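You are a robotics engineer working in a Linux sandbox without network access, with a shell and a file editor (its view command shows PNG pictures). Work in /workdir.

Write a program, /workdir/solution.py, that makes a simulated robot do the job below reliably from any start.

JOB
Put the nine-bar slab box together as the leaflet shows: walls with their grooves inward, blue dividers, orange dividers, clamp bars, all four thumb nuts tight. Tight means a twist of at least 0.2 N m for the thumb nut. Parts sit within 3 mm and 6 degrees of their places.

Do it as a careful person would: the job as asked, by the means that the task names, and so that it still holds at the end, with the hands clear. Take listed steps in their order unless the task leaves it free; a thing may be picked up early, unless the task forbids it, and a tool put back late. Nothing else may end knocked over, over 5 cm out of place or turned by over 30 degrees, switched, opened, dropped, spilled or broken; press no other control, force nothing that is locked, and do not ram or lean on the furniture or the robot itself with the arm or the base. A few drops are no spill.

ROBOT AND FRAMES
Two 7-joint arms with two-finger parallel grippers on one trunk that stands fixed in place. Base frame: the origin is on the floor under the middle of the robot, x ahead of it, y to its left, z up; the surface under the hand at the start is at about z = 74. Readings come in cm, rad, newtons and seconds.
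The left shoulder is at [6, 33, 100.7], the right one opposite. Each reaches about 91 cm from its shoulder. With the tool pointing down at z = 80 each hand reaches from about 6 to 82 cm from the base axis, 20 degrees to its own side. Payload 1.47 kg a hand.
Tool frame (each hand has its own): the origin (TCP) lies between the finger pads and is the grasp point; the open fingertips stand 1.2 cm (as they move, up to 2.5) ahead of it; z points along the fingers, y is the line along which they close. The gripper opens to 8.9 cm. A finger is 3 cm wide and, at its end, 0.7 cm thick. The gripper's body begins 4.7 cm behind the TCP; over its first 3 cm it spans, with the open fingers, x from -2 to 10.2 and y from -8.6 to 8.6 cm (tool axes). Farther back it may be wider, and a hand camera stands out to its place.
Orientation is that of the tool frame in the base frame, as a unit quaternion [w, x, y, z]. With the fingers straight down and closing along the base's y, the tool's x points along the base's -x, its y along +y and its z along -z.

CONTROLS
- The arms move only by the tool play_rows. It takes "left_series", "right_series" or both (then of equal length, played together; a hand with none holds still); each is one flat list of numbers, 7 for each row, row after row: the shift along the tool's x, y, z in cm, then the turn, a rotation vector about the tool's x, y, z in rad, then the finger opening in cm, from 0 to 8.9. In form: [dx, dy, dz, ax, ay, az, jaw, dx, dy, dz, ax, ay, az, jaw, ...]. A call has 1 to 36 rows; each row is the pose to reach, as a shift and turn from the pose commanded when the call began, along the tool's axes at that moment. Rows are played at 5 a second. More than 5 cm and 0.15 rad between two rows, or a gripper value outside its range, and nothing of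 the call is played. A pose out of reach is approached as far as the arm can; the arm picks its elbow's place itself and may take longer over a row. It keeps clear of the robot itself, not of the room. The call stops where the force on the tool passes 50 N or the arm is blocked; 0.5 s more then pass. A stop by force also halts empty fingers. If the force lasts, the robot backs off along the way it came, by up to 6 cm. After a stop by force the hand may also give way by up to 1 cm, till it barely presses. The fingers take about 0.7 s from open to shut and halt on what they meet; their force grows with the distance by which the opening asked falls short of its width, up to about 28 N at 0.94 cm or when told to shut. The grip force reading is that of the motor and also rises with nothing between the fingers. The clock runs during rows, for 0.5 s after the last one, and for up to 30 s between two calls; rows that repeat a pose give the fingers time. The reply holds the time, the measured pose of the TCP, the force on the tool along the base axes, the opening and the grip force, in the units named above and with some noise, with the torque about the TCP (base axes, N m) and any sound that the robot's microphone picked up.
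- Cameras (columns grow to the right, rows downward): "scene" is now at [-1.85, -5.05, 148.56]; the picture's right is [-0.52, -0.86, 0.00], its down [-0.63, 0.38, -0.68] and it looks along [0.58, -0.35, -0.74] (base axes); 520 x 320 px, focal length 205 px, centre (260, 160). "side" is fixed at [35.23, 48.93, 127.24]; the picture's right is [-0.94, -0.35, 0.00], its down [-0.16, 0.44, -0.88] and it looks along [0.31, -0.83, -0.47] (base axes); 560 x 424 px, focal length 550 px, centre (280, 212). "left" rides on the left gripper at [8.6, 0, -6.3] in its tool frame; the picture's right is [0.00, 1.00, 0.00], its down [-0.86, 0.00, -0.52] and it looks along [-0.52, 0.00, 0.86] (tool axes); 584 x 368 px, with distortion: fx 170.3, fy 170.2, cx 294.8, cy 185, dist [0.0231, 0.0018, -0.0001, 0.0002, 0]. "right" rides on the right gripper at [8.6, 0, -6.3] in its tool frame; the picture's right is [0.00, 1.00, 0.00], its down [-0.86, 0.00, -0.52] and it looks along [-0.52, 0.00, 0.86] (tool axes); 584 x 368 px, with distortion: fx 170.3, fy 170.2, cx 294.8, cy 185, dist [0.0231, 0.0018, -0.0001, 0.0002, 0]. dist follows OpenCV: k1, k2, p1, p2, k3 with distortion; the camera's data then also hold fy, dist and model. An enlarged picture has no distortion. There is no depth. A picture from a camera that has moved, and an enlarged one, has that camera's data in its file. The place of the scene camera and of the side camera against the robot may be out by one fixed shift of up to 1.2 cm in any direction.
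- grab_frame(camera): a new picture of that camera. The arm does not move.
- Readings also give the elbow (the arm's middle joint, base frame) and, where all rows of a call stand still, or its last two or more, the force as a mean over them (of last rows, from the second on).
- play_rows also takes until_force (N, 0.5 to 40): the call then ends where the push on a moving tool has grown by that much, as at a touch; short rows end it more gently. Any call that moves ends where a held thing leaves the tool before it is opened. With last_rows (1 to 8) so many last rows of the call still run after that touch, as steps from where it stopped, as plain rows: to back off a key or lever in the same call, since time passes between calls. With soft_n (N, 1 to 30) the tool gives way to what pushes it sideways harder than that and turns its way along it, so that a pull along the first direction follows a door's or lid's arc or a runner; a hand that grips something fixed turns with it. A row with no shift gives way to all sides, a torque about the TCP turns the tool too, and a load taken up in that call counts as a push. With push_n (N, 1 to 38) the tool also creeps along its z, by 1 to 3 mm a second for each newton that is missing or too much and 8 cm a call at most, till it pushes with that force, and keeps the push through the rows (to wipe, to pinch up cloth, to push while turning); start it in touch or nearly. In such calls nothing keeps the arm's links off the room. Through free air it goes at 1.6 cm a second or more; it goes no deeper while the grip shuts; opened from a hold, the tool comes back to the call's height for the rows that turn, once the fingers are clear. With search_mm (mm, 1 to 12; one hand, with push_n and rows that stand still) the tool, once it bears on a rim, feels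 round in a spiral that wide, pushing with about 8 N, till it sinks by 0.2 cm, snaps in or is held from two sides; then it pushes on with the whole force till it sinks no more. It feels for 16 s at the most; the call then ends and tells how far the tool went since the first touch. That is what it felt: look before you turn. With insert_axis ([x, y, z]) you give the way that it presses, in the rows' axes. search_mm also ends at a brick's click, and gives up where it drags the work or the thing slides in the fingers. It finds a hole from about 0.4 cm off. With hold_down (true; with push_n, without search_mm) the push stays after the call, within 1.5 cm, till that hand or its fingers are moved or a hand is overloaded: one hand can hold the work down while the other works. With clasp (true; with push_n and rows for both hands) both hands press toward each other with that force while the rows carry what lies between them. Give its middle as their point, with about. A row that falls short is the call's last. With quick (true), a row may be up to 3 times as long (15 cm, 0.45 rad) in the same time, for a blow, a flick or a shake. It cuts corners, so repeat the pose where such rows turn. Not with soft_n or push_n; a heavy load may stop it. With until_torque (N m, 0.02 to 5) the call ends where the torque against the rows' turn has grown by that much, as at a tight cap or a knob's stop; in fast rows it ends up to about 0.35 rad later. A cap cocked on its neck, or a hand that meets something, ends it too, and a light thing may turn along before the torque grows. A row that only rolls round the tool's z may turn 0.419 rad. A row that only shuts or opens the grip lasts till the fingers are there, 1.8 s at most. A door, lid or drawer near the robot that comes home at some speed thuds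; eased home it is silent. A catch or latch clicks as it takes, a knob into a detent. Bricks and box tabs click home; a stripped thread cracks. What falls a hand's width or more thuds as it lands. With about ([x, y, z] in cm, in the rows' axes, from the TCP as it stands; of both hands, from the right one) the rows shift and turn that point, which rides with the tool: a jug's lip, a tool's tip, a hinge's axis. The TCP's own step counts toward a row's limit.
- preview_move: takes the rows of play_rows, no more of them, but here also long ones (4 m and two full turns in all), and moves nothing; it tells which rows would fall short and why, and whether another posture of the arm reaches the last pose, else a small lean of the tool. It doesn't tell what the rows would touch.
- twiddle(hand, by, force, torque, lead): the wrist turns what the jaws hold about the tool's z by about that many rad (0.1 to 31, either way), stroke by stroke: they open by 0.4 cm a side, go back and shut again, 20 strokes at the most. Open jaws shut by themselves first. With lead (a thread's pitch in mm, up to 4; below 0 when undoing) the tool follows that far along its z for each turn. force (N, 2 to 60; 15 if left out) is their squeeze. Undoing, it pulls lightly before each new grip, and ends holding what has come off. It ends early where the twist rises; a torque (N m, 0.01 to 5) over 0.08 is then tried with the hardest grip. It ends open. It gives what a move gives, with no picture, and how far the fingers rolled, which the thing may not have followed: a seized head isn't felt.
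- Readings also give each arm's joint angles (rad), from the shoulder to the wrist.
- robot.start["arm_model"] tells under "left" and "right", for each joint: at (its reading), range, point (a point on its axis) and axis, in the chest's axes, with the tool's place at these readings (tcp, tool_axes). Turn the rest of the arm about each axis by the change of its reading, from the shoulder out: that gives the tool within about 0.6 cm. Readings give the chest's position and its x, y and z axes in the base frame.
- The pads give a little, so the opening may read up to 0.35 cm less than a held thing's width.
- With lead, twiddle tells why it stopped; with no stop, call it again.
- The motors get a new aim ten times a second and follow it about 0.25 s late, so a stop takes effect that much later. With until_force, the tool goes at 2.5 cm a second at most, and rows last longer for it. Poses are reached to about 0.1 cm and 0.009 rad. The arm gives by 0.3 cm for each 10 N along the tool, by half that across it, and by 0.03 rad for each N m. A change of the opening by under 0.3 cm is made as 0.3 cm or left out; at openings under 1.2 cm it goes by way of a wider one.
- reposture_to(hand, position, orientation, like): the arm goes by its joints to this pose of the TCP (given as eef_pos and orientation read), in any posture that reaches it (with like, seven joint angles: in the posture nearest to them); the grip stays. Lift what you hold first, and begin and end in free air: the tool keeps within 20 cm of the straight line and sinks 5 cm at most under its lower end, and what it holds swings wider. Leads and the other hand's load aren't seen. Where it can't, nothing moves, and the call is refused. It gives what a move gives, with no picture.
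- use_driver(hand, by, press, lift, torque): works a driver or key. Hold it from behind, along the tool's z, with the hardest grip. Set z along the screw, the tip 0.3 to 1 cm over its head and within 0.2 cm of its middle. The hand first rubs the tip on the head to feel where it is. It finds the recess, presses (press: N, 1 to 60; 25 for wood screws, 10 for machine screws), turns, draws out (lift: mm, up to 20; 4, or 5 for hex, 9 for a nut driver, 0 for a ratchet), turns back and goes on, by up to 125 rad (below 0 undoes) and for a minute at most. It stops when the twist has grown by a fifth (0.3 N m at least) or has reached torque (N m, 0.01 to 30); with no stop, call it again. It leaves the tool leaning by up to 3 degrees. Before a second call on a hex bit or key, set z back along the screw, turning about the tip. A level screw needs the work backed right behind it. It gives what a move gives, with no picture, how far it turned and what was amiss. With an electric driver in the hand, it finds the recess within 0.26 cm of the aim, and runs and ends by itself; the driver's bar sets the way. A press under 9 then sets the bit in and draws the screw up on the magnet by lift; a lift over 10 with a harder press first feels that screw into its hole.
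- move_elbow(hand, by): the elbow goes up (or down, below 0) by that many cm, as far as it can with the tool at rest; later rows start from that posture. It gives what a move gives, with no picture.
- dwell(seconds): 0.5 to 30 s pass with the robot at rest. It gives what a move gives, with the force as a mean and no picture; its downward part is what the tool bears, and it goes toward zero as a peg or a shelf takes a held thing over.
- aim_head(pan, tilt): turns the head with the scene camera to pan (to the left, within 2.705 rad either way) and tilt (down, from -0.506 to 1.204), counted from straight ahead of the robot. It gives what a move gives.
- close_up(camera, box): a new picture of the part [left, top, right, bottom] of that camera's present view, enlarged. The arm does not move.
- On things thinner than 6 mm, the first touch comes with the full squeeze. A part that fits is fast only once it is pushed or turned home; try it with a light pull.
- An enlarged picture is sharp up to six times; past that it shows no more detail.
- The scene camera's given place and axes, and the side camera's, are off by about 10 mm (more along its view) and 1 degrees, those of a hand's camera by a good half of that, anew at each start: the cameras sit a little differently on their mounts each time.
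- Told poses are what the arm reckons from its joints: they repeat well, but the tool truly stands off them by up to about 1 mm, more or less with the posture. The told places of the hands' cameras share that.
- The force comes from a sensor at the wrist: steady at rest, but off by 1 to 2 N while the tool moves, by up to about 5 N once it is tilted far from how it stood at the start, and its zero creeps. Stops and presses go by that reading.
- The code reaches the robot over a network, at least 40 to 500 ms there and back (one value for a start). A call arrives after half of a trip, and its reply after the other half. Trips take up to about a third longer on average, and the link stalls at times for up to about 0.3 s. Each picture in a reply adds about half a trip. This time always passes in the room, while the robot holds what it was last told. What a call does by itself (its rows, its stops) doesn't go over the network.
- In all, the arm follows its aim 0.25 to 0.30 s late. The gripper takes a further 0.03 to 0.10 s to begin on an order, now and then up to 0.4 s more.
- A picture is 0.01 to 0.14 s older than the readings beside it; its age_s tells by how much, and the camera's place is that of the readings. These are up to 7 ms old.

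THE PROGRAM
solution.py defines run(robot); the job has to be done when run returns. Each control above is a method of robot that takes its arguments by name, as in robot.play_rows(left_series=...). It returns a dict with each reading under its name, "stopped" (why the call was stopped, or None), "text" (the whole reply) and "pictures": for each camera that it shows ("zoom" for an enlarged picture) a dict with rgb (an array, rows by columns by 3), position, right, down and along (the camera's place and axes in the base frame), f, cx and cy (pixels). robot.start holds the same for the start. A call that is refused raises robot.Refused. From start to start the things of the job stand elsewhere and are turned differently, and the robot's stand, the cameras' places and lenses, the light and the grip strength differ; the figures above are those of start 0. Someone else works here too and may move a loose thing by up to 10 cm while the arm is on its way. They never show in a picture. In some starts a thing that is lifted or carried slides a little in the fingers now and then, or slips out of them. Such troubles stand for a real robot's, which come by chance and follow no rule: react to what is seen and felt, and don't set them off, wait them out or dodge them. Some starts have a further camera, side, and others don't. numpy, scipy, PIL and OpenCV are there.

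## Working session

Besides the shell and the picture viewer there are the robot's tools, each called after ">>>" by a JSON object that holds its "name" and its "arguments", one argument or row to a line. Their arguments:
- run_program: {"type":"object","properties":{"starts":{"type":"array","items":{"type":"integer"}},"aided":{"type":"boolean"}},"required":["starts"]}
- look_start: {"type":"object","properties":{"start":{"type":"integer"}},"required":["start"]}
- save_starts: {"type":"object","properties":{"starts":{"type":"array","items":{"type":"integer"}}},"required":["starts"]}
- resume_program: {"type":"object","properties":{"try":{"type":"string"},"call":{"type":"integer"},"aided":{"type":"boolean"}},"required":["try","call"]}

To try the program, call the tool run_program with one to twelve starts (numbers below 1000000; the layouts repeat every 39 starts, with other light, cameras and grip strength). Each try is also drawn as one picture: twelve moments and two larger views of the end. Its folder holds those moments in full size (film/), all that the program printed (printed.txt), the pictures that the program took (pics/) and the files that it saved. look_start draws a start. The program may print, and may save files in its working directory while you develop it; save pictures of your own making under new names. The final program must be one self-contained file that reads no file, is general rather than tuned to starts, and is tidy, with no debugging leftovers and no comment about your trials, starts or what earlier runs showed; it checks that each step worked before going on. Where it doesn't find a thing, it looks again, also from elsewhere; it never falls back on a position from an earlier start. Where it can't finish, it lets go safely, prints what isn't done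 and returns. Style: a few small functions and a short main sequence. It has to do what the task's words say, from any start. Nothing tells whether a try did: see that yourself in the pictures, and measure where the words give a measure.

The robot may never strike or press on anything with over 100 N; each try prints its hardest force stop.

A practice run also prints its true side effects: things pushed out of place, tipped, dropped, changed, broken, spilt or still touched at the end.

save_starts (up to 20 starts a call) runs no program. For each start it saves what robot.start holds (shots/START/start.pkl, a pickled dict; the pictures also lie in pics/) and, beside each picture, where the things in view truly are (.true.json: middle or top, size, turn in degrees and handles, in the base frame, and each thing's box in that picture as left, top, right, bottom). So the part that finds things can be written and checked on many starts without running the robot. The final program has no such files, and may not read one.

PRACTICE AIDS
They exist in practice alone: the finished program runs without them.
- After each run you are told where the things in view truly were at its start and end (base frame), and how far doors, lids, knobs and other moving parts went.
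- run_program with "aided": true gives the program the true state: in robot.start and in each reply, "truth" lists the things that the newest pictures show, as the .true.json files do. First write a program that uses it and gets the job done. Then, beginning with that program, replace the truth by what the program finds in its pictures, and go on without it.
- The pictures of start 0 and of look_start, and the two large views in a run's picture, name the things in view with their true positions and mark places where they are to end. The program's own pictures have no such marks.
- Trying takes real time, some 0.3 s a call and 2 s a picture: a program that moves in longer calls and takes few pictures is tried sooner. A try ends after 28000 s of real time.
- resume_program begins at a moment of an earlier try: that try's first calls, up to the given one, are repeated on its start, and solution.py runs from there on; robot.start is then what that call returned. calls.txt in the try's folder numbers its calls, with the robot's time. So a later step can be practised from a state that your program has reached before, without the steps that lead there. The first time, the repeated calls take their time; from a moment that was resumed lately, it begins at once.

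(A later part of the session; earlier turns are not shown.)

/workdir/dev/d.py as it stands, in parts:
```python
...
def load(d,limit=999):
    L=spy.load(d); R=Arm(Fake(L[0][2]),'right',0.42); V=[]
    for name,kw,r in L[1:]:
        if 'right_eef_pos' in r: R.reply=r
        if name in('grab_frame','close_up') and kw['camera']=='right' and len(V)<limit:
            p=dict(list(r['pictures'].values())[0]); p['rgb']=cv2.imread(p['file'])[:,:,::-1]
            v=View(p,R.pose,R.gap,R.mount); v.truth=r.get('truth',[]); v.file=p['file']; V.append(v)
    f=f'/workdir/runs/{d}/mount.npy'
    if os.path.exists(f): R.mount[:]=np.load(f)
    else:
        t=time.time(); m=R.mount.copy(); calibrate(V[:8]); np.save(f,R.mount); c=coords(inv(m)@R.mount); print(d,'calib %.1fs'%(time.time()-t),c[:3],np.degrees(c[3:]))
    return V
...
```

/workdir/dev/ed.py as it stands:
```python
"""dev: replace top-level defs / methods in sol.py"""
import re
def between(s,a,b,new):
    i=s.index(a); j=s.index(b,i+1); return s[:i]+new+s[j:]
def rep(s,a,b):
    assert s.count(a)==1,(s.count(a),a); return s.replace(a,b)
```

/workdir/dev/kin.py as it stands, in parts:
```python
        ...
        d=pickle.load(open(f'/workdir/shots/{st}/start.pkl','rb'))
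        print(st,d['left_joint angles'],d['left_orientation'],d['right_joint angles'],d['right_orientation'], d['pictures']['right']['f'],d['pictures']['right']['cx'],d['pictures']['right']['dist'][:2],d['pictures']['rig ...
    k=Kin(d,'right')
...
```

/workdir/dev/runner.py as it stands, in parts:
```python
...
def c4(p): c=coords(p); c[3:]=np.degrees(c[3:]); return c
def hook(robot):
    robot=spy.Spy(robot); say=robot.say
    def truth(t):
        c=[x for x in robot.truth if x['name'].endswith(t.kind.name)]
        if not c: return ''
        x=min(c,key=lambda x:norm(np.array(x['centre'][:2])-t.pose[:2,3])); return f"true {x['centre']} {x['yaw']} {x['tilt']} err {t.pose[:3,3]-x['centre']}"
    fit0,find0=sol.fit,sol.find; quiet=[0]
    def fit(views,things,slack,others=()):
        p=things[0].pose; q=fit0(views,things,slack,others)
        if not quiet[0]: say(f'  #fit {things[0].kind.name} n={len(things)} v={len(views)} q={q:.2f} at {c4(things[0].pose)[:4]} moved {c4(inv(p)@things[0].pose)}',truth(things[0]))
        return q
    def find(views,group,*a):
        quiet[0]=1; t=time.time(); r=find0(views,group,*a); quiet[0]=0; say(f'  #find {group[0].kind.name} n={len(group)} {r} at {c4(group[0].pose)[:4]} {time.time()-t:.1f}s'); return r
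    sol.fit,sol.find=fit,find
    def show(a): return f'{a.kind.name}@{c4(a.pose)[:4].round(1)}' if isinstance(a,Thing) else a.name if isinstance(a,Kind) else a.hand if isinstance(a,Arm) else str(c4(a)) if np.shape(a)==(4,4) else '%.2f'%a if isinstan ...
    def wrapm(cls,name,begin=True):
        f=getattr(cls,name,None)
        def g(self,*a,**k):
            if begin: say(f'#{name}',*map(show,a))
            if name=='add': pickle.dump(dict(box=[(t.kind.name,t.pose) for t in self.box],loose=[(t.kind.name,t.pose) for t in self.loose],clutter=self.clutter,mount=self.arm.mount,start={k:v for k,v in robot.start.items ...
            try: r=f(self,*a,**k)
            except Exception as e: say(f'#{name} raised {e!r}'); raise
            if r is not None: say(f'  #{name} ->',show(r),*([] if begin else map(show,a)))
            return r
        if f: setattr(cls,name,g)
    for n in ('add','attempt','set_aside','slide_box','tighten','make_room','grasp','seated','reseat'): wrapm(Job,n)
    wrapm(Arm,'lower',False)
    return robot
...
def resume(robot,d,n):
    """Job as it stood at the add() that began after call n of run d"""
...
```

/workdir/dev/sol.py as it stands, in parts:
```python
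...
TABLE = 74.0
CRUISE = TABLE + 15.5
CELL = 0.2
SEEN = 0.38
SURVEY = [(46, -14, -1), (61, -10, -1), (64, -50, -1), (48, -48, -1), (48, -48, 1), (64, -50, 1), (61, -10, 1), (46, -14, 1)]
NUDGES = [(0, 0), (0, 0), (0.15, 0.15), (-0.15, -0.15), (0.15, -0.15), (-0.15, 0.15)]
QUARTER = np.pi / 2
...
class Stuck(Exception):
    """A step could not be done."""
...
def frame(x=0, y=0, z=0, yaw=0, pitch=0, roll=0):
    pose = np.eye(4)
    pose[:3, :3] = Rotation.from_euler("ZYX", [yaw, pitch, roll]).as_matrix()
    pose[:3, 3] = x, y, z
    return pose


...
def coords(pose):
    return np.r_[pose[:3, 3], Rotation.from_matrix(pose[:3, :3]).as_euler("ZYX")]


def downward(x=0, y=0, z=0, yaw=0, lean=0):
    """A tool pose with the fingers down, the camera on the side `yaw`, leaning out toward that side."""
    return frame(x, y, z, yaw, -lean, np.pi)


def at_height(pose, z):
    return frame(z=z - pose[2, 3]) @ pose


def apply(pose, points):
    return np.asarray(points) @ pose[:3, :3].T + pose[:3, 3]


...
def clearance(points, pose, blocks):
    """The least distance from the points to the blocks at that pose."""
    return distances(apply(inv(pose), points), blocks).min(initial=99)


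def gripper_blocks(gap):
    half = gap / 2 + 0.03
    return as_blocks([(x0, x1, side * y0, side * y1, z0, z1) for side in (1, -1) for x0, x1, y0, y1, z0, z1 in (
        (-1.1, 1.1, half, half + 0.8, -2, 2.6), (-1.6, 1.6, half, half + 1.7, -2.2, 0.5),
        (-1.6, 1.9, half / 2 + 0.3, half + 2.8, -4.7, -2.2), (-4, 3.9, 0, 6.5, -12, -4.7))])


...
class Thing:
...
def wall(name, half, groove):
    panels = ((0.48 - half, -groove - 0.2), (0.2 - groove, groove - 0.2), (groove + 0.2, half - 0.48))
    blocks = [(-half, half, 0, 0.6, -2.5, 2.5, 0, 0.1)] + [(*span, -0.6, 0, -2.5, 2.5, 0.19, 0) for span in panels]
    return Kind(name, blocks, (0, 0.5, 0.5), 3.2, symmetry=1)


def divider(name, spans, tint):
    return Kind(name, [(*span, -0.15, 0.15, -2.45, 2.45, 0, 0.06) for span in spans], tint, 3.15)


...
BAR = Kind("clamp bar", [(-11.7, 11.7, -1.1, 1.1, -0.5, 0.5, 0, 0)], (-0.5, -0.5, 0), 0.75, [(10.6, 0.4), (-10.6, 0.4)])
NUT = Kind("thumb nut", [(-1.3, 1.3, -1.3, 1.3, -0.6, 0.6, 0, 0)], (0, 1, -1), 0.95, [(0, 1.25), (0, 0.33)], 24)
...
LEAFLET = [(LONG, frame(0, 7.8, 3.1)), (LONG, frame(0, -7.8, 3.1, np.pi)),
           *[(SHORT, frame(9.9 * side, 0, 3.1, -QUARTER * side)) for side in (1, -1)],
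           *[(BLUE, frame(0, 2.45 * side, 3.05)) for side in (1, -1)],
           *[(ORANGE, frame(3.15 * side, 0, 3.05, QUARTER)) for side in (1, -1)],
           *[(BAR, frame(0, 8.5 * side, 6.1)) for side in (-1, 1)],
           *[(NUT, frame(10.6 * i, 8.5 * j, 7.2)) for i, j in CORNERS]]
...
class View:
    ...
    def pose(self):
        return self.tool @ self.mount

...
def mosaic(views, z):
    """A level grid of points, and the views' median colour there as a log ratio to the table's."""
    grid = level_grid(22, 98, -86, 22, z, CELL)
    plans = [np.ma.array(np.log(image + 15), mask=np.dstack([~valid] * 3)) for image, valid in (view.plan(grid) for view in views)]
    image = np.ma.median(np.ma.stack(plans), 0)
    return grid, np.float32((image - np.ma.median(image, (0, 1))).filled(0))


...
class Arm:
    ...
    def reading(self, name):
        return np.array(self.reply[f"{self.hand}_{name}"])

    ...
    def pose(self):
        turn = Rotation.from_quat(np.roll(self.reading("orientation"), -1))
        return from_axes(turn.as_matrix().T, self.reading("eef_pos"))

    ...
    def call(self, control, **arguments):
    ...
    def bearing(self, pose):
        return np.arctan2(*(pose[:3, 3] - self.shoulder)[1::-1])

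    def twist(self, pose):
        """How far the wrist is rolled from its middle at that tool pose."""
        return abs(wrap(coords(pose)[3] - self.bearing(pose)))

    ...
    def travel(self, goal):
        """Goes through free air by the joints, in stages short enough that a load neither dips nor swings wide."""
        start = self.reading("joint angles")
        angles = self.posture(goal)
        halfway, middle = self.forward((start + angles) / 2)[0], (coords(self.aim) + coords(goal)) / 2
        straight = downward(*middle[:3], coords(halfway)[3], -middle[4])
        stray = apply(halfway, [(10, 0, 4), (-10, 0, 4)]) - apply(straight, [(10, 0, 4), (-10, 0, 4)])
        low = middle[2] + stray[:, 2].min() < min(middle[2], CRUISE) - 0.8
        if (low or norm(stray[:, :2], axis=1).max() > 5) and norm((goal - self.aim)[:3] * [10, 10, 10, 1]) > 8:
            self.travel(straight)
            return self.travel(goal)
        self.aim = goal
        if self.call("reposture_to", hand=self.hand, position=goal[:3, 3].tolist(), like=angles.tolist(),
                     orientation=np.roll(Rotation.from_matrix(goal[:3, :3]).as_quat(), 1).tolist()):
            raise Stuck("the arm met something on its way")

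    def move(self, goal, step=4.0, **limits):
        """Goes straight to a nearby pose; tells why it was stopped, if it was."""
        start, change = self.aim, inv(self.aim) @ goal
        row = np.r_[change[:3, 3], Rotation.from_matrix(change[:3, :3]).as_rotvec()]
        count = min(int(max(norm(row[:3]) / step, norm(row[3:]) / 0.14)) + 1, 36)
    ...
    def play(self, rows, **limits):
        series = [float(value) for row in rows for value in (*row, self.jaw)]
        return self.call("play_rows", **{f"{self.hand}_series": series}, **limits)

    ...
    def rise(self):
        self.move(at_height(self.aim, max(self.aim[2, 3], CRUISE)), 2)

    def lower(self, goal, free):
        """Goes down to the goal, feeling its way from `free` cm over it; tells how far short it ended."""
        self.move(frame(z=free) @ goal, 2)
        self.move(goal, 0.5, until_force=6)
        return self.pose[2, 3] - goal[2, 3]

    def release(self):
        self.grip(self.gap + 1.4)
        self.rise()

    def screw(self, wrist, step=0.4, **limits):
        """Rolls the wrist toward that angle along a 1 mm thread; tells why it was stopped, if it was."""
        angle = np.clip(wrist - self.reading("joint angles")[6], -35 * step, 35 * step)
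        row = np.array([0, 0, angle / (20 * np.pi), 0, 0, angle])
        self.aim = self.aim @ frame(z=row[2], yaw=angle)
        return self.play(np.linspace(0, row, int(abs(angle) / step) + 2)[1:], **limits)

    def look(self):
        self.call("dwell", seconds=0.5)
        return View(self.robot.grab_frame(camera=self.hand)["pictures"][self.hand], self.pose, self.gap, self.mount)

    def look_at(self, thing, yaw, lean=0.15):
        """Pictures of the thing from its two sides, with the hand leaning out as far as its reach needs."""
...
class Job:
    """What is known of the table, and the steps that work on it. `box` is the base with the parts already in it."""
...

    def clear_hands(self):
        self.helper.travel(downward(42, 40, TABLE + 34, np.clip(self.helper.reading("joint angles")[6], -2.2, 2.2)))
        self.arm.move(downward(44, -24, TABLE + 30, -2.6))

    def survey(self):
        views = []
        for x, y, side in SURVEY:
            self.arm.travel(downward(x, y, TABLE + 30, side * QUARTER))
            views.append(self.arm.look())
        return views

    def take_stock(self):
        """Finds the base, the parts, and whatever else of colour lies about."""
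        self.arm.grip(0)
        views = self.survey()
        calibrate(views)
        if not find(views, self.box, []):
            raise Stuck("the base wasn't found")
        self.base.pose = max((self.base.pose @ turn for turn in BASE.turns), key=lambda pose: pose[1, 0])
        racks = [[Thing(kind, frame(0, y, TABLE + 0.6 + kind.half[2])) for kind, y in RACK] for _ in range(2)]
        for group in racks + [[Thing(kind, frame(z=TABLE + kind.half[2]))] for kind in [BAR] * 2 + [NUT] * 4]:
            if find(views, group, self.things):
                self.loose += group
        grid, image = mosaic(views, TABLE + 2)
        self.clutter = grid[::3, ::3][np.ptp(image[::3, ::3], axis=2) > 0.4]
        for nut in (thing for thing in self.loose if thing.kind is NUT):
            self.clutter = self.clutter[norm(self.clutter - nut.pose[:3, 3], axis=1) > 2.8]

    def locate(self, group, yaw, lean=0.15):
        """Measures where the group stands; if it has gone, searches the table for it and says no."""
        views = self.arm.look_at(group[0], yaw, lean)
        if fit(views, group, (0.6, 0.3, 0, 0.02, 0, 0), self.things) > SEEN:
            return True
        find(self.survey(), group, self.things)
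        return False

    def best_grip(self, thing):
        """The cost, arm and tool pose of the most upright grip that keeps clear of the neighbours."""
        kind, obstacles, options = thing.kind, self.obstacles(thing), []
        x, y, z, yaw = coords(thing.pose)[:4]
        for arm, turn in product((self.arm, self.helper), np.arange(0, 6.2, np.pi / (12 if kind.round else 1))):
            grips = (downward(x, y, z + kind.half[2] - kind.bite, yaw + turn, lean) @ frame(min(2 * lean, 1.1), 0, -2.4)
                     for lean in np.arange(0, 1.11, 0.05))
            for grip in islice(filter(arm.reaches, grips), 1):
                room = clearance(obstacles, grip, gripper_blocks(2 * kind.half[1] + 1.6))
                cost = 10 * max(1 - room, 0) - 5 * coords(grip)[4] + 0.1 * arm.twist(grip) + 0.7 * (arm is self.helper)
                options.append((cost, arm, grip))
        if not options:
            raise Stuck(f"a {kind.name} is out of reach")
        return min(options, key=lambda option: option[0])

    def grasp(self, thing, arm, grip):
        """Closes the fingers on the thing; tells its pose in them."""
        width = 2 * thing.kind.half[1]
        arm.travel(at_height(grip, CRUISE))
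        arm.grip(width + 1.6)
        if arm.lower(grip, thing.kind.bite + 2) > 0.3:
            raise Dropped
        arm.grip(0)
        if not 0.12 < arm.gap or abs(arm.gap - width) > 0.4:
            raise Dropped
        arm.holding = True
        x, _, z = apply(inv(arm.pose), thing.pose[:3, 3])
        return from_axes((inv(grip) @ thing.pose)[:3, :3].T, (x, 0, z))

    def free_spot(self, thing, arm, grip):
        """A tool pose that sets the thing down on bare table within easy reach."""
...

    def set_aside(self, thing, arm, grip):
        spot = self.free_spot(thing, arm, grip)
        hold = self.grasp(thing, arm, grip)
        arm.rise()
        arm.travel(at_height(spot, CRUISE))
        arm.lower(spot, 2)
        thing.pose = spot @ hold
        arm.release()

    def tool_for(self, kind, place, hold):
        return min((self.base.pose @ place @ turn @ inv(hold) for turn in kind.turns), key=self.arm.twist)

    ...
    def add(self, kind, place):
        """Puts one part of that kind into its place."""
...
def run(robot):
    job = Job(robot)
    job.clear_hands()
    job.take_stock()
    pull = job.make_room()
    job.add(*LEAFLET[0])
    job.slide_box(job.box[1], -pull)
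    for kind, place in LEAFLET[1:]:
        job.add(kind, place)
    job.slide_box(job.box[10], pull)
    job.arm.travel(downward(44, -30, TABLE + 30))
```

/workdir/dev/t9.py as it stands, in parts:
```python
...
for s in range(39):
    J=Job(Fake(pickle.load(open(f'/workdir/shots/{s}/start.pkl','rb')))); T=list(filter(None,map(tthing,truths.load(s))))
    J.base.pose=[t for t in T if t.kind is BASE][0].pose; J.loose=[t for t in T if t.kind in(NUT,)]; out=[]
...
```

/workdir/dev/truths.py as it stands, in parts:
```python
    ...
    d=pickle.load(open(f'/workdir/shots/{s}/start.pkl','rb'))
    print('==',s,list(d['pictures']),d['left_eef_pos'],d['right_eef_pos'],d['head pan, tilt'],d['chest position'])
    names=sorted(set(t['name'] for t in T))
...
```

```bash
cd /workdir/runs && W=150 ../dev/lg 014_start39 | awk '/#add clamp/{f=1} /#add thumb/{f=0} f' | grep -v -E "repos|grab_|dwell" | head -34;  W=160 ../dev/lg 014_start64 | grep -E "#(add|attempt|find)|raised" | sed -n '12,40p'
```

```text
#add clamp bar [0 -8.5 6.1 0 0 0]
#attempt clamp bar@[40 -46. 74.5 -65.9] [0 -8.5 6.1 0 0 0]
 #fit clamp bar n=1 v=2 q=0.92 at [40.03 -46.03 74.49 -66.12] moved [0.02 0.02 0 -0.18 0 0] true [40.0, -46.0, 74.5] -66.0 0 err [0.03 -0.03 -0.01]
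#grasp clamp bar@[40 -46. 74.5 -66.1] right [40.03 -46.03 76.64 -66.12 0 180]
266 play_ p=[40.05,-46.04,89.51] a=-65.9,0.2,-0.0 F=[-0.2,-0.5,-0.1] T=[0.09,-0.01,0.0] g=3.8
267 play_ p=[40.02,-45.95,79.38] a=-66.0,-0.1,-0.1 F=[0.0,-0.5,-0.2] T=[0.08,0.02,0.0] g=3.8
268 play_ p=[40.07,-46.03,77.42] a=-66.0,0.0,-0.3 F=[-0.1,-0.6,0.0] T=[0.1,-0.01,0.0] g=3.8 stopped in row 6 (right hand): the force on the tool chang
 #lower -> 0.78 [40.03 -46.03 76.64 -66.12 0 180] 2.75
#grasp raised Dropped()
269 play_ p=[40.04,-46.03,77.42] a=-66.0,-0.0,-0.2 F=[-0.1,-0.5,-0.3] T=[0.08,0.01,0.0] g=5.21
270 play_ p=[40.01,-45.98,89.56] a=-66.0,0.1,-0.1 F=[-0.3,-0.3,-0.3] T=[0.04,-0.02,0.01] g=5.21
 #attempt -> False
#attempt clamp bar@[40 -46. 74.5 -66.1] [0 -8.5 6.1 0 0 0]
 #fit clamp bar n=1 v=2 q=0.34 at [39.76 -46.15 74.49 -66.77] moved [0.01 -0.29 0 -0.65 0 0] true [35.6, -42.4, 74.5] -67.0 0 err [4.16 -3.75 -0.01]
 #find clamp bar n=1 True at [35.61 -42.43 74.49 -66.3] 2.0s
 #attempt -> False
#attempt clamp bar@[35.6 -42.4 74.5 -66.3] [0 -8.5 6.1 0 0 0]
 #fit clamp bar n=1 v=2 q=0.92 at [35.64 -42.42 74.49 -66.52] moved [0 0.04 0 -0.22 0 0] true [35.6, -42.4, 74.5] -67.0 0 err [0.04 -0.02 -0.01]
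#grasp clamp bar@[35.6 -42.4 74.5 -66.5] right [35.64 -42.42 76.64 -66.52 0 180]
308 play_ p=[35.63,-42.47,89.48] a=-66.5,-0.1,0.1 F=[-0.2,-0.5,-0.3] T=[0.07,-0.01,0.0] g=3.8
309 play_ p=[35.62,-42.42,79.4] a=-66.5,-0.1,0.1 F=[-0.1,-0.3,0.1] T=[0.04,0.0,0.01] g=3.8
310 play_ p=[35.63,-42.4,76.64] a=-66.5,-0.1,0.1 F=[-0.1,-0.3,0.0] T=[0.04,0.01,0.0] g=3.8
 #lower -> -0.00 [35.64 -42.42 76.64 -66.52 0 180] 2.75
311 play_ p=[35.62,-42.41,76.65] a=-66.5,-0.1,0.1 F=[-0.5,-0.6,0.7] T=[0.25,0.09,0.04] g=2.21
 #grasp -> [0.02 0 2.16 0 0 -180]
312 play_ p=[35.63,-42.43,89.53] a=-66.5,-0.1,0.1 F=[-0.1,-0.5,-1.4] T=[0.09,0.01,0.0] g=2.21
 #fit base n=9 v=2 q=0.60 at [64.19 -28.35 74.6 90.49] moved [-0.04 0.08 0 0.09 0 0] true [64.2, -28.4, 78.1] -90.0 0 err [-0.01 0.05 -3.5]
 #fit clamp bar n=1 v=1 q=0.89 at [72.69 -28.28 87.28 90.49] moved [0 0 -0.04 0 0 0] true [72.7, -28.3, 87.3] 90.0 0 err [-0.01 0.02 -0.02]
322 play_ p=[72.71,-28.3,85.58] a=90.5,-0.0,0.0 F=[-0.1,-0.5,-1.1] T=[0.1,0.0,-0.01] g=2.21
323 play_ p=[72.72,-28.29,82.82] a=90.4,-0.2,0.0 F=[-0.2,-0.4,3.2] T=[0.01,0.12,-0.02] g=2.21
 #lower -> 0.22 [72.69 -28.29 82.6 90.49 0 -180] 3.00
324 play_ p=[72.71,-28.29,82.81] a=90.4,-0.1,0.1 F=[0.1,-0.4,0.1] T=[0.06,0.05,-0.01] g=3.63
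325 play_ p=[72.64,-28.32,89.41] a=90.4,-0.1,0.1 F=[0.0,-0.6,-0.3] T=[0.09,0.03,0.0] g=3.63
 #attempt -> True
#attempt clamp bar@[56.5 -38.3 74.5 87.2]
#grasp raised Dropped()
#set_aside raised Dropped()
 #attempt -> False
#attempt clamp bar@[56.5 -38.2 74.5 87.]
 #find clamp bar n=1 True at [57.57 -46.55 74.5 86.88] 2.4s
 #attempt -> False
#attempt clamp bar@[57.6 -46.6 74.5 86.9]
 #attempt -> True
#attempt thumb nut@[51.8 -39.2 74.6 179.6]
 #attempt -> True
#add long wall [0 7.8 3.1 0 0 0]
#attempt long wall@[73.8 -16.7 77.1 0] [0 7.8 3.1 0 0 0]
 #attempt -> True
#add long wall [0 -7.8 3.1 180 0 0]
#attempt long wall@[73.7 -50.1 77.1 -179.9] [0 -7.8 3.1 180 0 0]
#grasp raised Dropped()
 #attempt -> False
#attempt long wall@[73.8 -50.1 77.1 180] [0 -7.8 3.1 180 0 0]
 #attempt -> True
#add short wall [9.9 0 3.1 -90 0 0]
#attempt short wall@[73.8 -12.4 77.1 0] [9.9 0 3.1 -90 0 0]
 #attempt -> True
#add short wall [-9.9 0 3.1 90 0 0]
#attempt short wall@[73.7 -54.4 77.1 -179.9] [-9.9 0 3.1 90 0 0]
 #attempt -> True
#add blue divider [0 2.45 3.05 0 0 0]
#attempt blue divider@[73.8 -8.4 77. 0] [0 2.45 3.05 0 0 0]
 #attempt -> True
```

```bash
cd /workdir/runs && W=170 ../dev/lg 014_start64 | awk '/#add long wall \[0 -7.8/{f=1} f' | grep -v -E "repos|grab_|dwell" | head -22; for s in 39 40 64 66; do W=120 ../dev/lg 014_start$s | awk '/#slide_box/{f=1} /#add/{f=0} f' | grep -E "play_" | tail -4 | head -3; done;  grep -h -B1 "#grasp ->" 014*/log.txt | grep -o "g=[0-9.]*" | sort | uniq -c | tr '\n' ' '
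```

```text
#add long wall [0 -7.8 3.1 180 0 0]
#attempt long wall@[73.7 -50.1 77.1 -179.9] [0 -7.8 3.1 180 0 0]
 #fit long wall n=1 v=2 q=0.78 at [73.82 -50.05 77.1 179.95] moved [-0.09 0 0 -0.17 0 0] true [73.9, -50.1, 77.1] -180.0 0 err [-0.08 0.05 0]
#grasp long wall@[73.8 -50.1 77.1 180] right [73.8 -50.05 78.8 -0.05 -2.86 180]
169 play_ p=[73.76,-50.1,89.54] a=0.0,3.0,-0.2 F=[0.1,-0.7,-0.2] T=[0.1,0.01,0.01] g=2.65
170 play_ p=[73.8,-50.03,84.01] a=0.0,2.9,-0.2 F=[-0.1,-0.6,-0.3] T=[0.09,-0.01,0.02] g=2.65
171 play_ p=[73.85,-50.2,79.26] a=-0.2,3.0,0.0 F=[2.0,-2.5,-0.3] T=[0.14,0.06,-0.05] g=2.88 stopped in row 11 (right hand): the force on the tool changed by as much as wa
 #lower -> 0.46 [73.8 -50.05 78.8 -0.05 -2.86 180] 5.20
#grasp raised Dropped()
172 play_ p=[73.77,-50.28,79.35] a=-0.5,3.0,0.0 F=[1.8,-3.5,0.8] T=[0.14,0.04,-0.06] g=4.19
173 play_ p=[73.76,-50.1,89.36] a=-0.2,2.9,0.0 F=[0.1,-0.4,-0.6] T=[0.06,0.03,0.02] g=4.28
 #attempt -> False
#attempt long wall@[73.8 -50.1 77.1 180] [0 -7.8 3.1 180 0 0]
 #fit long wall n=1 v=2 q=0.77 at [73.89 -50.05 77.1 -179.99] moved [-0.07 0 0 0.05 0 0] true [73.9, -50.1, 77.1] -180.0 0 err [-0.01 0.05 0]
#grasp long wall@[73.9 -50.1 77.1 -180] right [73.87 -50.05 78.8 0.01 -2.86 180]
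181 play_ p=[73.89,-50.01,89.48] a=-0.1,3.0,-0.1 F=[0.0,-0.4,0.1] T=[0.08,0.0,0.0] g=2.75
182 play_ p=[73.9,-50.04,84.08] a=-0.1,3.1,-0.1 F=[-0.1,-0.4,0.3] T=[0.07,-0.02,0.01] g=2.75
183 play_ p=[73.92,-50.06,78.96] a=-0.2,3.0,0.0 F=[1.3,-1.0,1.8] T=[0.17,0.08,-0.04] g=2.75
 #lower -> 0.16 [73.87 -50.05 78.8 0.01 -2.86 180] 5.20
184 play_ p=[73.86,-50.04,78.74] a=-0.2,3.0,0.1 F=[0.1,-0.6,-0.2] T=[0.1,0.02,0.02] g=1.21
 #grasp -> [-0.06 0 1.64 -180 2.86 -180]
185 play_ p=[73.87,-50.08,89.46] a=-0.2,3.0,0.1 F=[0.1,-0.5,-1.5] T=[0.07,0.03,0.01] g=1.21
80 play_ p=[63.58,-28.44,79.38] a=90.3,-0.1,-0.1 F=[0.6,0.2,0.1] T=[-0.01,0.0,-0.02] g=1.2
81 play_ p=[56.36,-28.42,79.5] a=90.3,-0.1,-0.2 F=[3.8,-0.3,-0.8] T=[0.0,-0.03,-0.01] g=1.2
82 play_ p=[56.37,-28.41,79.49] a=90.3,-0.1,-0.2 F=[0.0,-0.1,0.1] T=[0.03,0.0,0.02] g=2.65
63 play_ p=[63.33,-29.22,79.41] a=85.4,-0.2,-0.0 F=[-0.5,0.1,0.1] T=[0.07,-0.01,0.07] g=1.2
64 play_ p=[56.03,-29.22,79.5] a=85.2,0.0,-0.3 F=[4.1,0.2,0.2] T=[-0.23,0.0,-0.04] g=1.2
65 play_ p=[55.83,-29.15,79.39] a=85.2,0.0,-0.2 F=[0.2,0.3,-0.5] T=[-0.04,0.04,0.0] g=2.64
158 play_ p=[68.22,-34.37,79.4] a=86.0,0.3,0.2 F=[-0.4,-0.6,-0.1] T=[0.1,0.05,0.04] g=1.21
159 play_ p=[57.1,-34.36,79.56] a=86.1,0.0,-0.2 F=[5.1,-0.6,0.6] T=[0.14,0.03,0.0] g=1.21
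160 play_ p=[57.1,-34.37,79.55] a=86.1,0.0,-0.2 F=[0.4,-0.6,-0.2] T=[0.1,0.06,0.0] g=2.65
82 play_ p=[63.33,-26.99,79.4] a=91.3,0.2,-0.0 F=[-0.3,0.3,0.1] T=[-0.09,-0.05,0.0] g=1.2
83 play_ p=[56.27,-26.96,79.59] a=91.1,-0.0,-0.3 F=[4.6,0.1,1.0] T=[0.01,-0.1,0.01] g=1.2
84 play_ p=[56.27,-26.96,79.59] a=91.2,-0.0,-0.3 F=[-0.2,0.2,0.2] T=[-0.03,-0.03,-0.01] g=2.65
      2 g=0.27       2 g=0.29       3 g=0.32      15 g=1.2       5 g=1.21       2 g=2.2       4 g=2.21       1 g=2.52       1 g=2.59 
```

```bash
cd /workdir/dev && python - <<'EOF'
from ed import *
s=open('sol.py').read()
s=rep(s,'(0, 0.5, 0.5), 3.2,','(0, 0.5, 0.5), 2.7,'); s=rep(s,'tint, 3.15)','tint, 2.7)')
s=between(s,'        grid, image = mosaic(views, TABLE + 2)','    def locate','''        grid, image = mosaic(views, TABLE + 1)
        self.clutter = grid[::3, ::3][np.ptp(image[::3, ::3], axis=2) > 0.4]
        for nut in (thing for thing in self.loose if thing.kind is NUT):
            self.clutter = self.clutter[norm(self.clutter - nut.pose[:3, 3], axis=1) > 2.2]

''')
s=between(s,'    def best_grip','    def grasp','''    def best_grip(self, thing):
        """The cost, arm and tool pose of the most upright grip that keeps clear of the neighbours."""
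        kind, obstacles, options = thing.kind, self.obstacles(thing), []
        x, y, z, yaw = coords(thing.pose)[:4]
        for arm in (self.arm, self.helper):
            for turn in np.arange(0, 6.2, np.pi / (12 if kind.round else 1)):
                grips = (downward(x, y, z + kind.half[2] - kind.bite, yaw + turn, lean) @ frame(min(2 * lean, 1.1), 0, -2.4)
                         for lean in np.arange(0, 1.11, 0.05))
                for grip in islice(filter(arm.reaches, grips), 1):
                    room = clearance(obstacles, grip, gripper_blocks(2 * kind.half[1] + PLAY))
                    options.append((4 * max(1.3 - room, 0) - 5 * coords(grip)[4] + 0.1 * arm.twist(grip), arm, grip))
            if options:
                return min(options, key=lambda option: option[0])
        raise Stuck(f"a {kind.name} is out of reach")

''')
s=rep(s,'arm.grip(width + 1.6)','arm.grip(width + PLAY)'); s=rep(s,'self.gap + 1.4','self.gap + PLAY')
s=rep(s,'CELL = 0.2\n','CELL = 0.2\nPLAY = 1.4\n')
open('sol.py','w').write(s)
EOF
cat > ../solution.py <<'EOF'
import sys; sys.path.insert(0,'/workdir/dev')
from runner import *
ERR=iter([(0.5,0,0),(0,0.25,0.035),(0,0.5,0),(0,0.2,0.02),(-0.35,0,0),(0.35,0,0),(0,0.35,0),(0,0.2,0.02),(0.35,0,0)])
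def run(robot):
    robot,job=resume(robot,'014_start39',83); A=job.arm
    def insert(self,thing,place,hold):
        kind=thing.kind; A.rise(); _,_,_,yaw,pitch,_=coords(self.tool_for(kind,place,hold)); self.locate(self.box,yaw,-pitch)
        goal=self.tool_for(kind,place,hold); A.travel(at_height(goal,CRUISE)); e=next(ERR,(0,0,0)); bad=goal@frame(e[0],e[1],0,e[2]); depth=2 if kind is BAR else 5
        def see():
            v=A.look(); h=Thing(kind,A.pose@hold); pivot=Thing(kind,A.pose); q=fit([v],[h],(0.15,0,0.3,0,0.05,0),self.box); c=c4(inv(A.pose@hold)@h.pose)
            t=min((t for t in robot.truth if t['name']==kind.name),key=lambda t:norm(t['centre']-h.pose[:3,3])); return 'fit %.2f'%q,c[[0,2,4]],'true',apply(inv(A.pose@hold),t['centre']),t['tilt']
        A.move(frame(z=depth+1.3)@bad,2); print(kind.name,e,*see()); F0,T0=A.reading('ft_force'),A.reading('ft_torque'); out=[]
        for d in np.arange(0,1.3,0.2):
            A.move(frame(z=depth-d)@bad); F=A.reading('ft_force')-F0; T=(A.reading('ft_torque')-T0)@A.pose[:3,1]; out.append('%.2f:%.1f,%.2f'%(goal[2,3]+depth-A.pose[2,3],F[2],T))
            if F[2]>5: break
        A.move(frame(z=depth+1.3)@bad,2); print('   ',*out,*see())
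        print('    retry %.2f'%(A.lower(frame(z=-.3)@goal,depth+1.6)-.3),A.reading('ft_force')-F0,'%.2f'%((A.reading('ft_torque')-T0)@A.pose[:3,1]),*see())
    Job.insert=insert
    for kind,place in LEAFLET[1:10]: job.add(kind,place)
EOF
```

```text
(no output)
```

>>> {"name": "resume_program", "arguments": {
  "try": "014_start39",
  "call": 83,
  "aided": true
}}

```text
start 39: the program ran to its end; ended at 600 s after 369 calls; force stops 0; side effects: none; picture: runs/017_start39/film.png
truly, at the start (base frame, cm): slab box base middle [71.4, -28.4, 78.1], turned -90.0 degrees; long wall middle [68.9, -11.7, 77.1], turned 0.0 degrees; long wall middle [68.9, -45.1, 77.1], turned -180.0 degrees; short wall middle [68.9, -7.4, 77.1], turned 0.0 degrees; short wall middle [68.9, -49.4, 77.1], turned -180.0 degrees; blue divider middle [68.9, -3.4, 77.1], turned 0.0 degrees; blue divider middle [68.9, -53.4, 77.1], turned -180.0 degrees; orange divider middle [68.9, 0.1, 77.1], turned 0.0 degrees; orange divider middle [68.9, -56.9, 77.1], turned -180.0 degrees; clamp bar middle [55.3, -26.1, 74.5], turned 71.0 degrees; clamp bar middle [39.1, -16.6, 74.5], turned 91.0 degrees; thumb nut middle [46.1, -37.8, 74.6], turned 155.0 degrees; thumb nut middle [86.6, 3.0, 74.6], turned -80.0 degrees; thumb nut middle [54.2, -61.1, 74.6], turned 164.0 degrees; thumb nut middle [54.6, -55.1, 74.6], turned -68.0 degrees; green soap strip middle [54.9, 9.8, 74.7], turned 0.0 degrees
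truly, at the end (base frame, cm): 
e [ 0.1  -0.04  0.1 ] 7
    retry 3.05 [0.2 0.6 0.9] -0.09 fit 0.62 [-0.12 -0.01 -5.92] true [ 0.07 -0.01  0.15] 6
short wall (0, 0.25, 0.035) fit 0.62 [-0.04 -0.02 -0.16] true [0.03 0.03 0.04] 0
    -0.04:0.3,0.03 0.06:2.1,0.17 0.24:3.9,0.20 0.40:3.8,0.20 0.63:3.7,0.26 0.87:3.8,0.19 1.04:4.0,0.20 fit 0.60 [-0.11  0.05 -6.55] true [0.02 0.01 0.09] 7
    retry 3.50 [-0.2 -0.3  0.3] 0.02 fit 0.52 [-0.07 -0.17 -7.55] true [-0.02 -0.06  0.23] 11
short wall (0, 0.5, 0) fit 0.71 [-0.08  0.02  0.18] true [-0.03  0.    0.  ] 0
    0.02:1.3,-0.08 0.04:3.9,-0.18 0.04:7.0,-0.15 fit 0.72 [-0.06  0.03  0.05] true [-0.03 -0.04  0.04] 0
    retry -0.03 [-0.1  0.   1.6] -0.08 fit 0.81 [ 0.02 -0.03  0.05] true [-0.02  0.03  0.03] 0
blue divider (0, 0.2, 0.02) fit 0.58 [ 0.21 -0.23 -0.39] true [0.01 0.05 0.06] 3
    -0.01:-0.5,-0.07 0.12:-0.4,-0.00 0.30:-0.1,0.02 0.53:-0.1,0.01 0.69:-0.1,0.02 0.91:-0.1,-0.03 1.09:-0.4,-0.03 fit 0.37 [-0.16  0.29 -3.71] true [0.  0.  0.2] 17
    retry 3.01 [ 1.4  2.2 -0.9] -0.17 fit 0.36 [0.16 0.03 2.18] true [-0.01 -0.04  0.32] 21
blue divider (-0.35, 0, 0) fit 0.66 [-0.43 -0.22 -1.88] true [-0.11 -0.02  0.  ] 0
    -0.11:0.4,0.06 0.18:0.0,0.01 0.29:1.2,-0.03 0.34:4.6,-0.12 0.38:6.2,-0.10 fit 0.64 [-0.41 -0.25 -1.79] true [-0.09  0.05  0.04] 0
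    retry 4.54 [ 0.2 -0.9  0.5] -0.11 fit 0.70 [-0.3  -0.28 -0.17] true [-0.08 -0.03  0.01] 1
orange divider (0.35, 0, 0) fit 0.47 [-0.41 -1.04 -1.84] true [-0.23 -0.03  0.39] 23
    -1.07:5.2,0.05 fit 0.43 [ 0.05 -0.81 -2.03] true [-0.31 -0.03  1.09] 25
    retry 6.31 [ 0.  -3.1 -7.3] 0.05 fit 0.48 [ 0.39 -0.96  1.27] true [-0.32  0.    1.14] 24
orange divider (0, 0.35, 0) fit 0.44 [0.13 0.35 1.39] true [-0.04  0.01  0.53] 16
    -0.58:6.7,-0.07 fit 0.55 [ 0.21 -0.07  1.1 ] true [0.13 0.01 0.73] 6
    retry 5.48 [-1.2 -3.6 -1.5] -0.01 fit 0.63 [ 0.2   0.82 -0.69] true [ 0.09 -0.05  0.87] 1
clamp bar (0, 0.2, 0.02) fit 0.86 [-0.18 -0.11  0.45] true [-0.06  0.02  0.07] 0
    -0.07:0.1,-0.01 0.05:3.0,-0.04 0.05:6.3,-0.01 fit 0.87 [-0.07 -0.12  0.78] true [-0.   -0.02  0.08] 0
    retry 1.95 [-0.2 -0.1  1.4] 0.01 fit 0.85 [-0.12 -0.09  0.65] true [-0.06  0.05  0.04] 0
clamp bar (0.35, 0, 0) fit 0.87 [-0.   -0.15  0.95] true [-0.09  0.03 -0.04] 0
    -0.04:0.1,-0.00 0.15:-0.3,0.03 0.40:-0.2,-0.00 0.60:-0.1,-0.00 0.79:0.1,-0.02 1.00:0.0,-0.01 1.22:0.2,-0.00 fit 0.88 [-0.02 -0.11  0.67] true [-0.03 -0.06  0.02] 0
    retry -0.32 [ 0.2 -0.4  0.1] -0.02 fit 0.87 [-0.04 -0.18  1.04] true [-0.06 -0.03 -0.03] 0
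```

```bash
cd /workdir/dev && python - <<'EOF'
from ed import *
s=open('sol.py').read()
s=rep(s,'''        self.aim = goal
        if self.call("reposture_to"''','''        if self.call("reposture_to"''')
s=rep(s,'''            raise Stuck("the arm met something on its way")
''','''            raise Stuck("the arm met something on its way")
        self.aim = goal

    def rest(self):
        self.travel(downward(44, 1.2 * self.shoulder[1], TABLE + 32))
''')
s=rep(s,'''    def release(self):''','''    def push_at(self, pose):
        """Goes to a nearby pose; tells the upward force on the tool there."""
        self.move(pose, 2)
        return self.reading("ft_force")[2]

    def ease_in(self, goal, depth):
        """Lowers the held part into a seat that deep, shifting it where it catches at the mouth; tells whether it is home."""
        def over(height):
            return frame(z=height) @ level @ frame(*nudges[0]) @ inv(level) @ goal

        level, nudges = frame(*coords(goal)[:4]), list(NUDGES)
        unloaded = self.push_at(over(depth + 1.3))
        for height in np.arange(depth + 0.9, depth - 0.7, -0.25):
            while self.push_at(over(height)) > unloaded + 1.6:
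                self.move(over(height + 0.5))
                del nudges[0]
                if not nudges:
                    return False
                self.move(over(height + 0.5))
        return self.lower(over(-0.3), height + 0.3) < 1.5

    def release(self):''')
s=between(s,'NUDGES =','\n','''NUDGES = [(0, 0, 0, 0)] + [size * sign * np.array(way) for size in (0.18, 0.36)
                           for way in ((0, 1, 0, 0), (1, 0, 0, 0), (0, 0, 0, 0.1)) for sign in (1, -1)]''')
s=between(s,'    def clear_hands','    def survey','''    def get_ready(self):
        self.helper.rest()
        self.arm.move(downward(44, -24, TABLE + 30, -2.6))

''').replace('job.clear_hands','job.get_ready')
s=between(s,'    def set_aside','    def tool_for','''    def set_aside(self, thing, arm, grip):
        spot = self.free_spot(thing, arm, grip)
        hold = self.grasp(thing, arm, grip)
        arm.rise()
        arm.travel(at_height(spot, CRUISE))
        arm.lower(spot, 2)
        thing.pose = spot @ hold

''')
s=between(s,'    def insert','    def add','''    def insert(self, kind, place, hold):
        """Brings the held part down into its place; tells whether it went in."""
        arm = self.arm
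        for _ in range(3):
            arm.rise()
            _, _, _, yaw, pitch, _ = coords(self.tool_for(kind, place, hold))
            if self.locate(self.box, yaw, -pitch):
                goal = self.tool_for(kind, place, hold)
                arm.travel(at_height(goal, CRUISE))
                if self.start_nut(goal) if kind is NUT else arm.ease_in(goal, 2 if kind is BAR else 5):
                    return True
        arm.rise()
        return False

    def start_nut(self, goal):
        """Feels the held nut onto its stud and gives it a first turn; tells whether it then resists a light pull."""
        arm = self.arm
        unloaded = arm.push_at(frame(z=2.2) @ goal)
        arm.play(np.zeros((5, 6)), push_n=5, search_mm=5)
        arm.aim = arm.pose
        arm.screw(2.6, until_torque=0.15)
        return arm.push_at(frame(z=0.3) @ arm.pose) < unloaded - 1.5

    def tighten(self, nut):
        """Runs a started nut down stroke by stroke, then twists it tight."""
        arm, (x, y, z) = self.arm, nut.pose[:3, 3]
        seated = False
        for _ in range(12):
            arm.grip(3.9)
            arm.screw(0 if seated else -2.6)
            arm.move(downward(x, y, z + 2.1, coords(arm.aim)[3]))
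            arm.grip(0)
            if arm.gap < 2:
                raise Dropped
            if seated and (arm.screw(2.6, 0.03, until_torque=0.3) or abs(arm.reading("ft_torque")[2]) > 0.23):
                return
            seated = arm.screw(2.6, until_torque=0.15)
        raise Stuck("a thumb nut doesn't come tight")

    def sits(self, thing, place):
        """Whether new pictures show the thing in its place."""
        views = self.arm.look_at(thing, coords(self.arm.aim)[3] * (thing.kind is not NUT))
        fit(views, [*self.box, thing], (0.3, 0.3, 0, 0.015, 0, 0), self.things)
        wanted = thing.points
        seen = fit(views, [thing], (0.05, 0.05, 0.3, 0, 0.02, 0), self.things)
        return seen > SEEN and abs(thing.points - wanted).max() < 0.5

    def attempt(self, thing, place=None):
        """Tries once to bring the thing to its place in the box, or else to a free spot; tells whether it is in the box."""
        _, arm, grip = self.best_grip(thing)
        if not self.locate([thing], coords(grip)[3] if arm is self.arm else self.arm.bearing(grip)):
            return False
        _, arm, grip = self.best_grip(thing)
        if arm is self.helper:
            self.arm.rest()
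        done = False
        try:
            if place is None or arm is self.helper or -coords(grip)[4] > (0.01 if thing.kind is NUT else 0.31):
                self.set_aside(thing, arm, grip)
            elif self.insert(thing.kind, place, self.grasp(thing, arm, grip)):
                thing.pose = self.base.pose @ place
                if thing.kind is NUT:
                    self.tighten(thing)
                done = True
            else:
                arm.travel(at_height(grip, CRUISE))
                arm.ease_in(grip, 2)
        except Dropped:
            pass
        arm.release()
        if arm is self.helper:
            arm.rest()
        return done and (self.sits(thing, place) or True)

''')
s=rep(s,'job.arm.travel(downward(44, -30, TABLE + 30))','job.arm.rest()')
open('sol.py','w').write(s)
r=open('runner.py').read()
r=r.replace("'seated','reseat'","'sits','start_nut'").replace("wrapm(Arm,'lower',False)","wrapm(Arm,'lower',False); wrapm(Arm,'ease_in')").replace("[-400:]","[-120:]")
open('runner.py','w').write(r)
import pickle,numpy as np
A=np.array([[*(d:=pickle.load(open(f'/workdir/shots/{s}/start.pkl','rb')))['right_eef_pos'],d['right_joint angles'][6],*d['left_eef_pos'],d['left_joint angles'][6]] for s in range(40)]); print(A.min(0),A.max(0))
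EOF
cat > ../solution.py <<'EOF'
import sys; sys.path.insert(0,'/workdir/dev')
from runner import run
EOF
```

```text
[ 23.17  -69.19   99.82    1.923  38.58   -5.16   97.67   -2.59 ] [ 48.43  -34.12  110.76    2.81   54.93   49.44  109.72    2.615]
```

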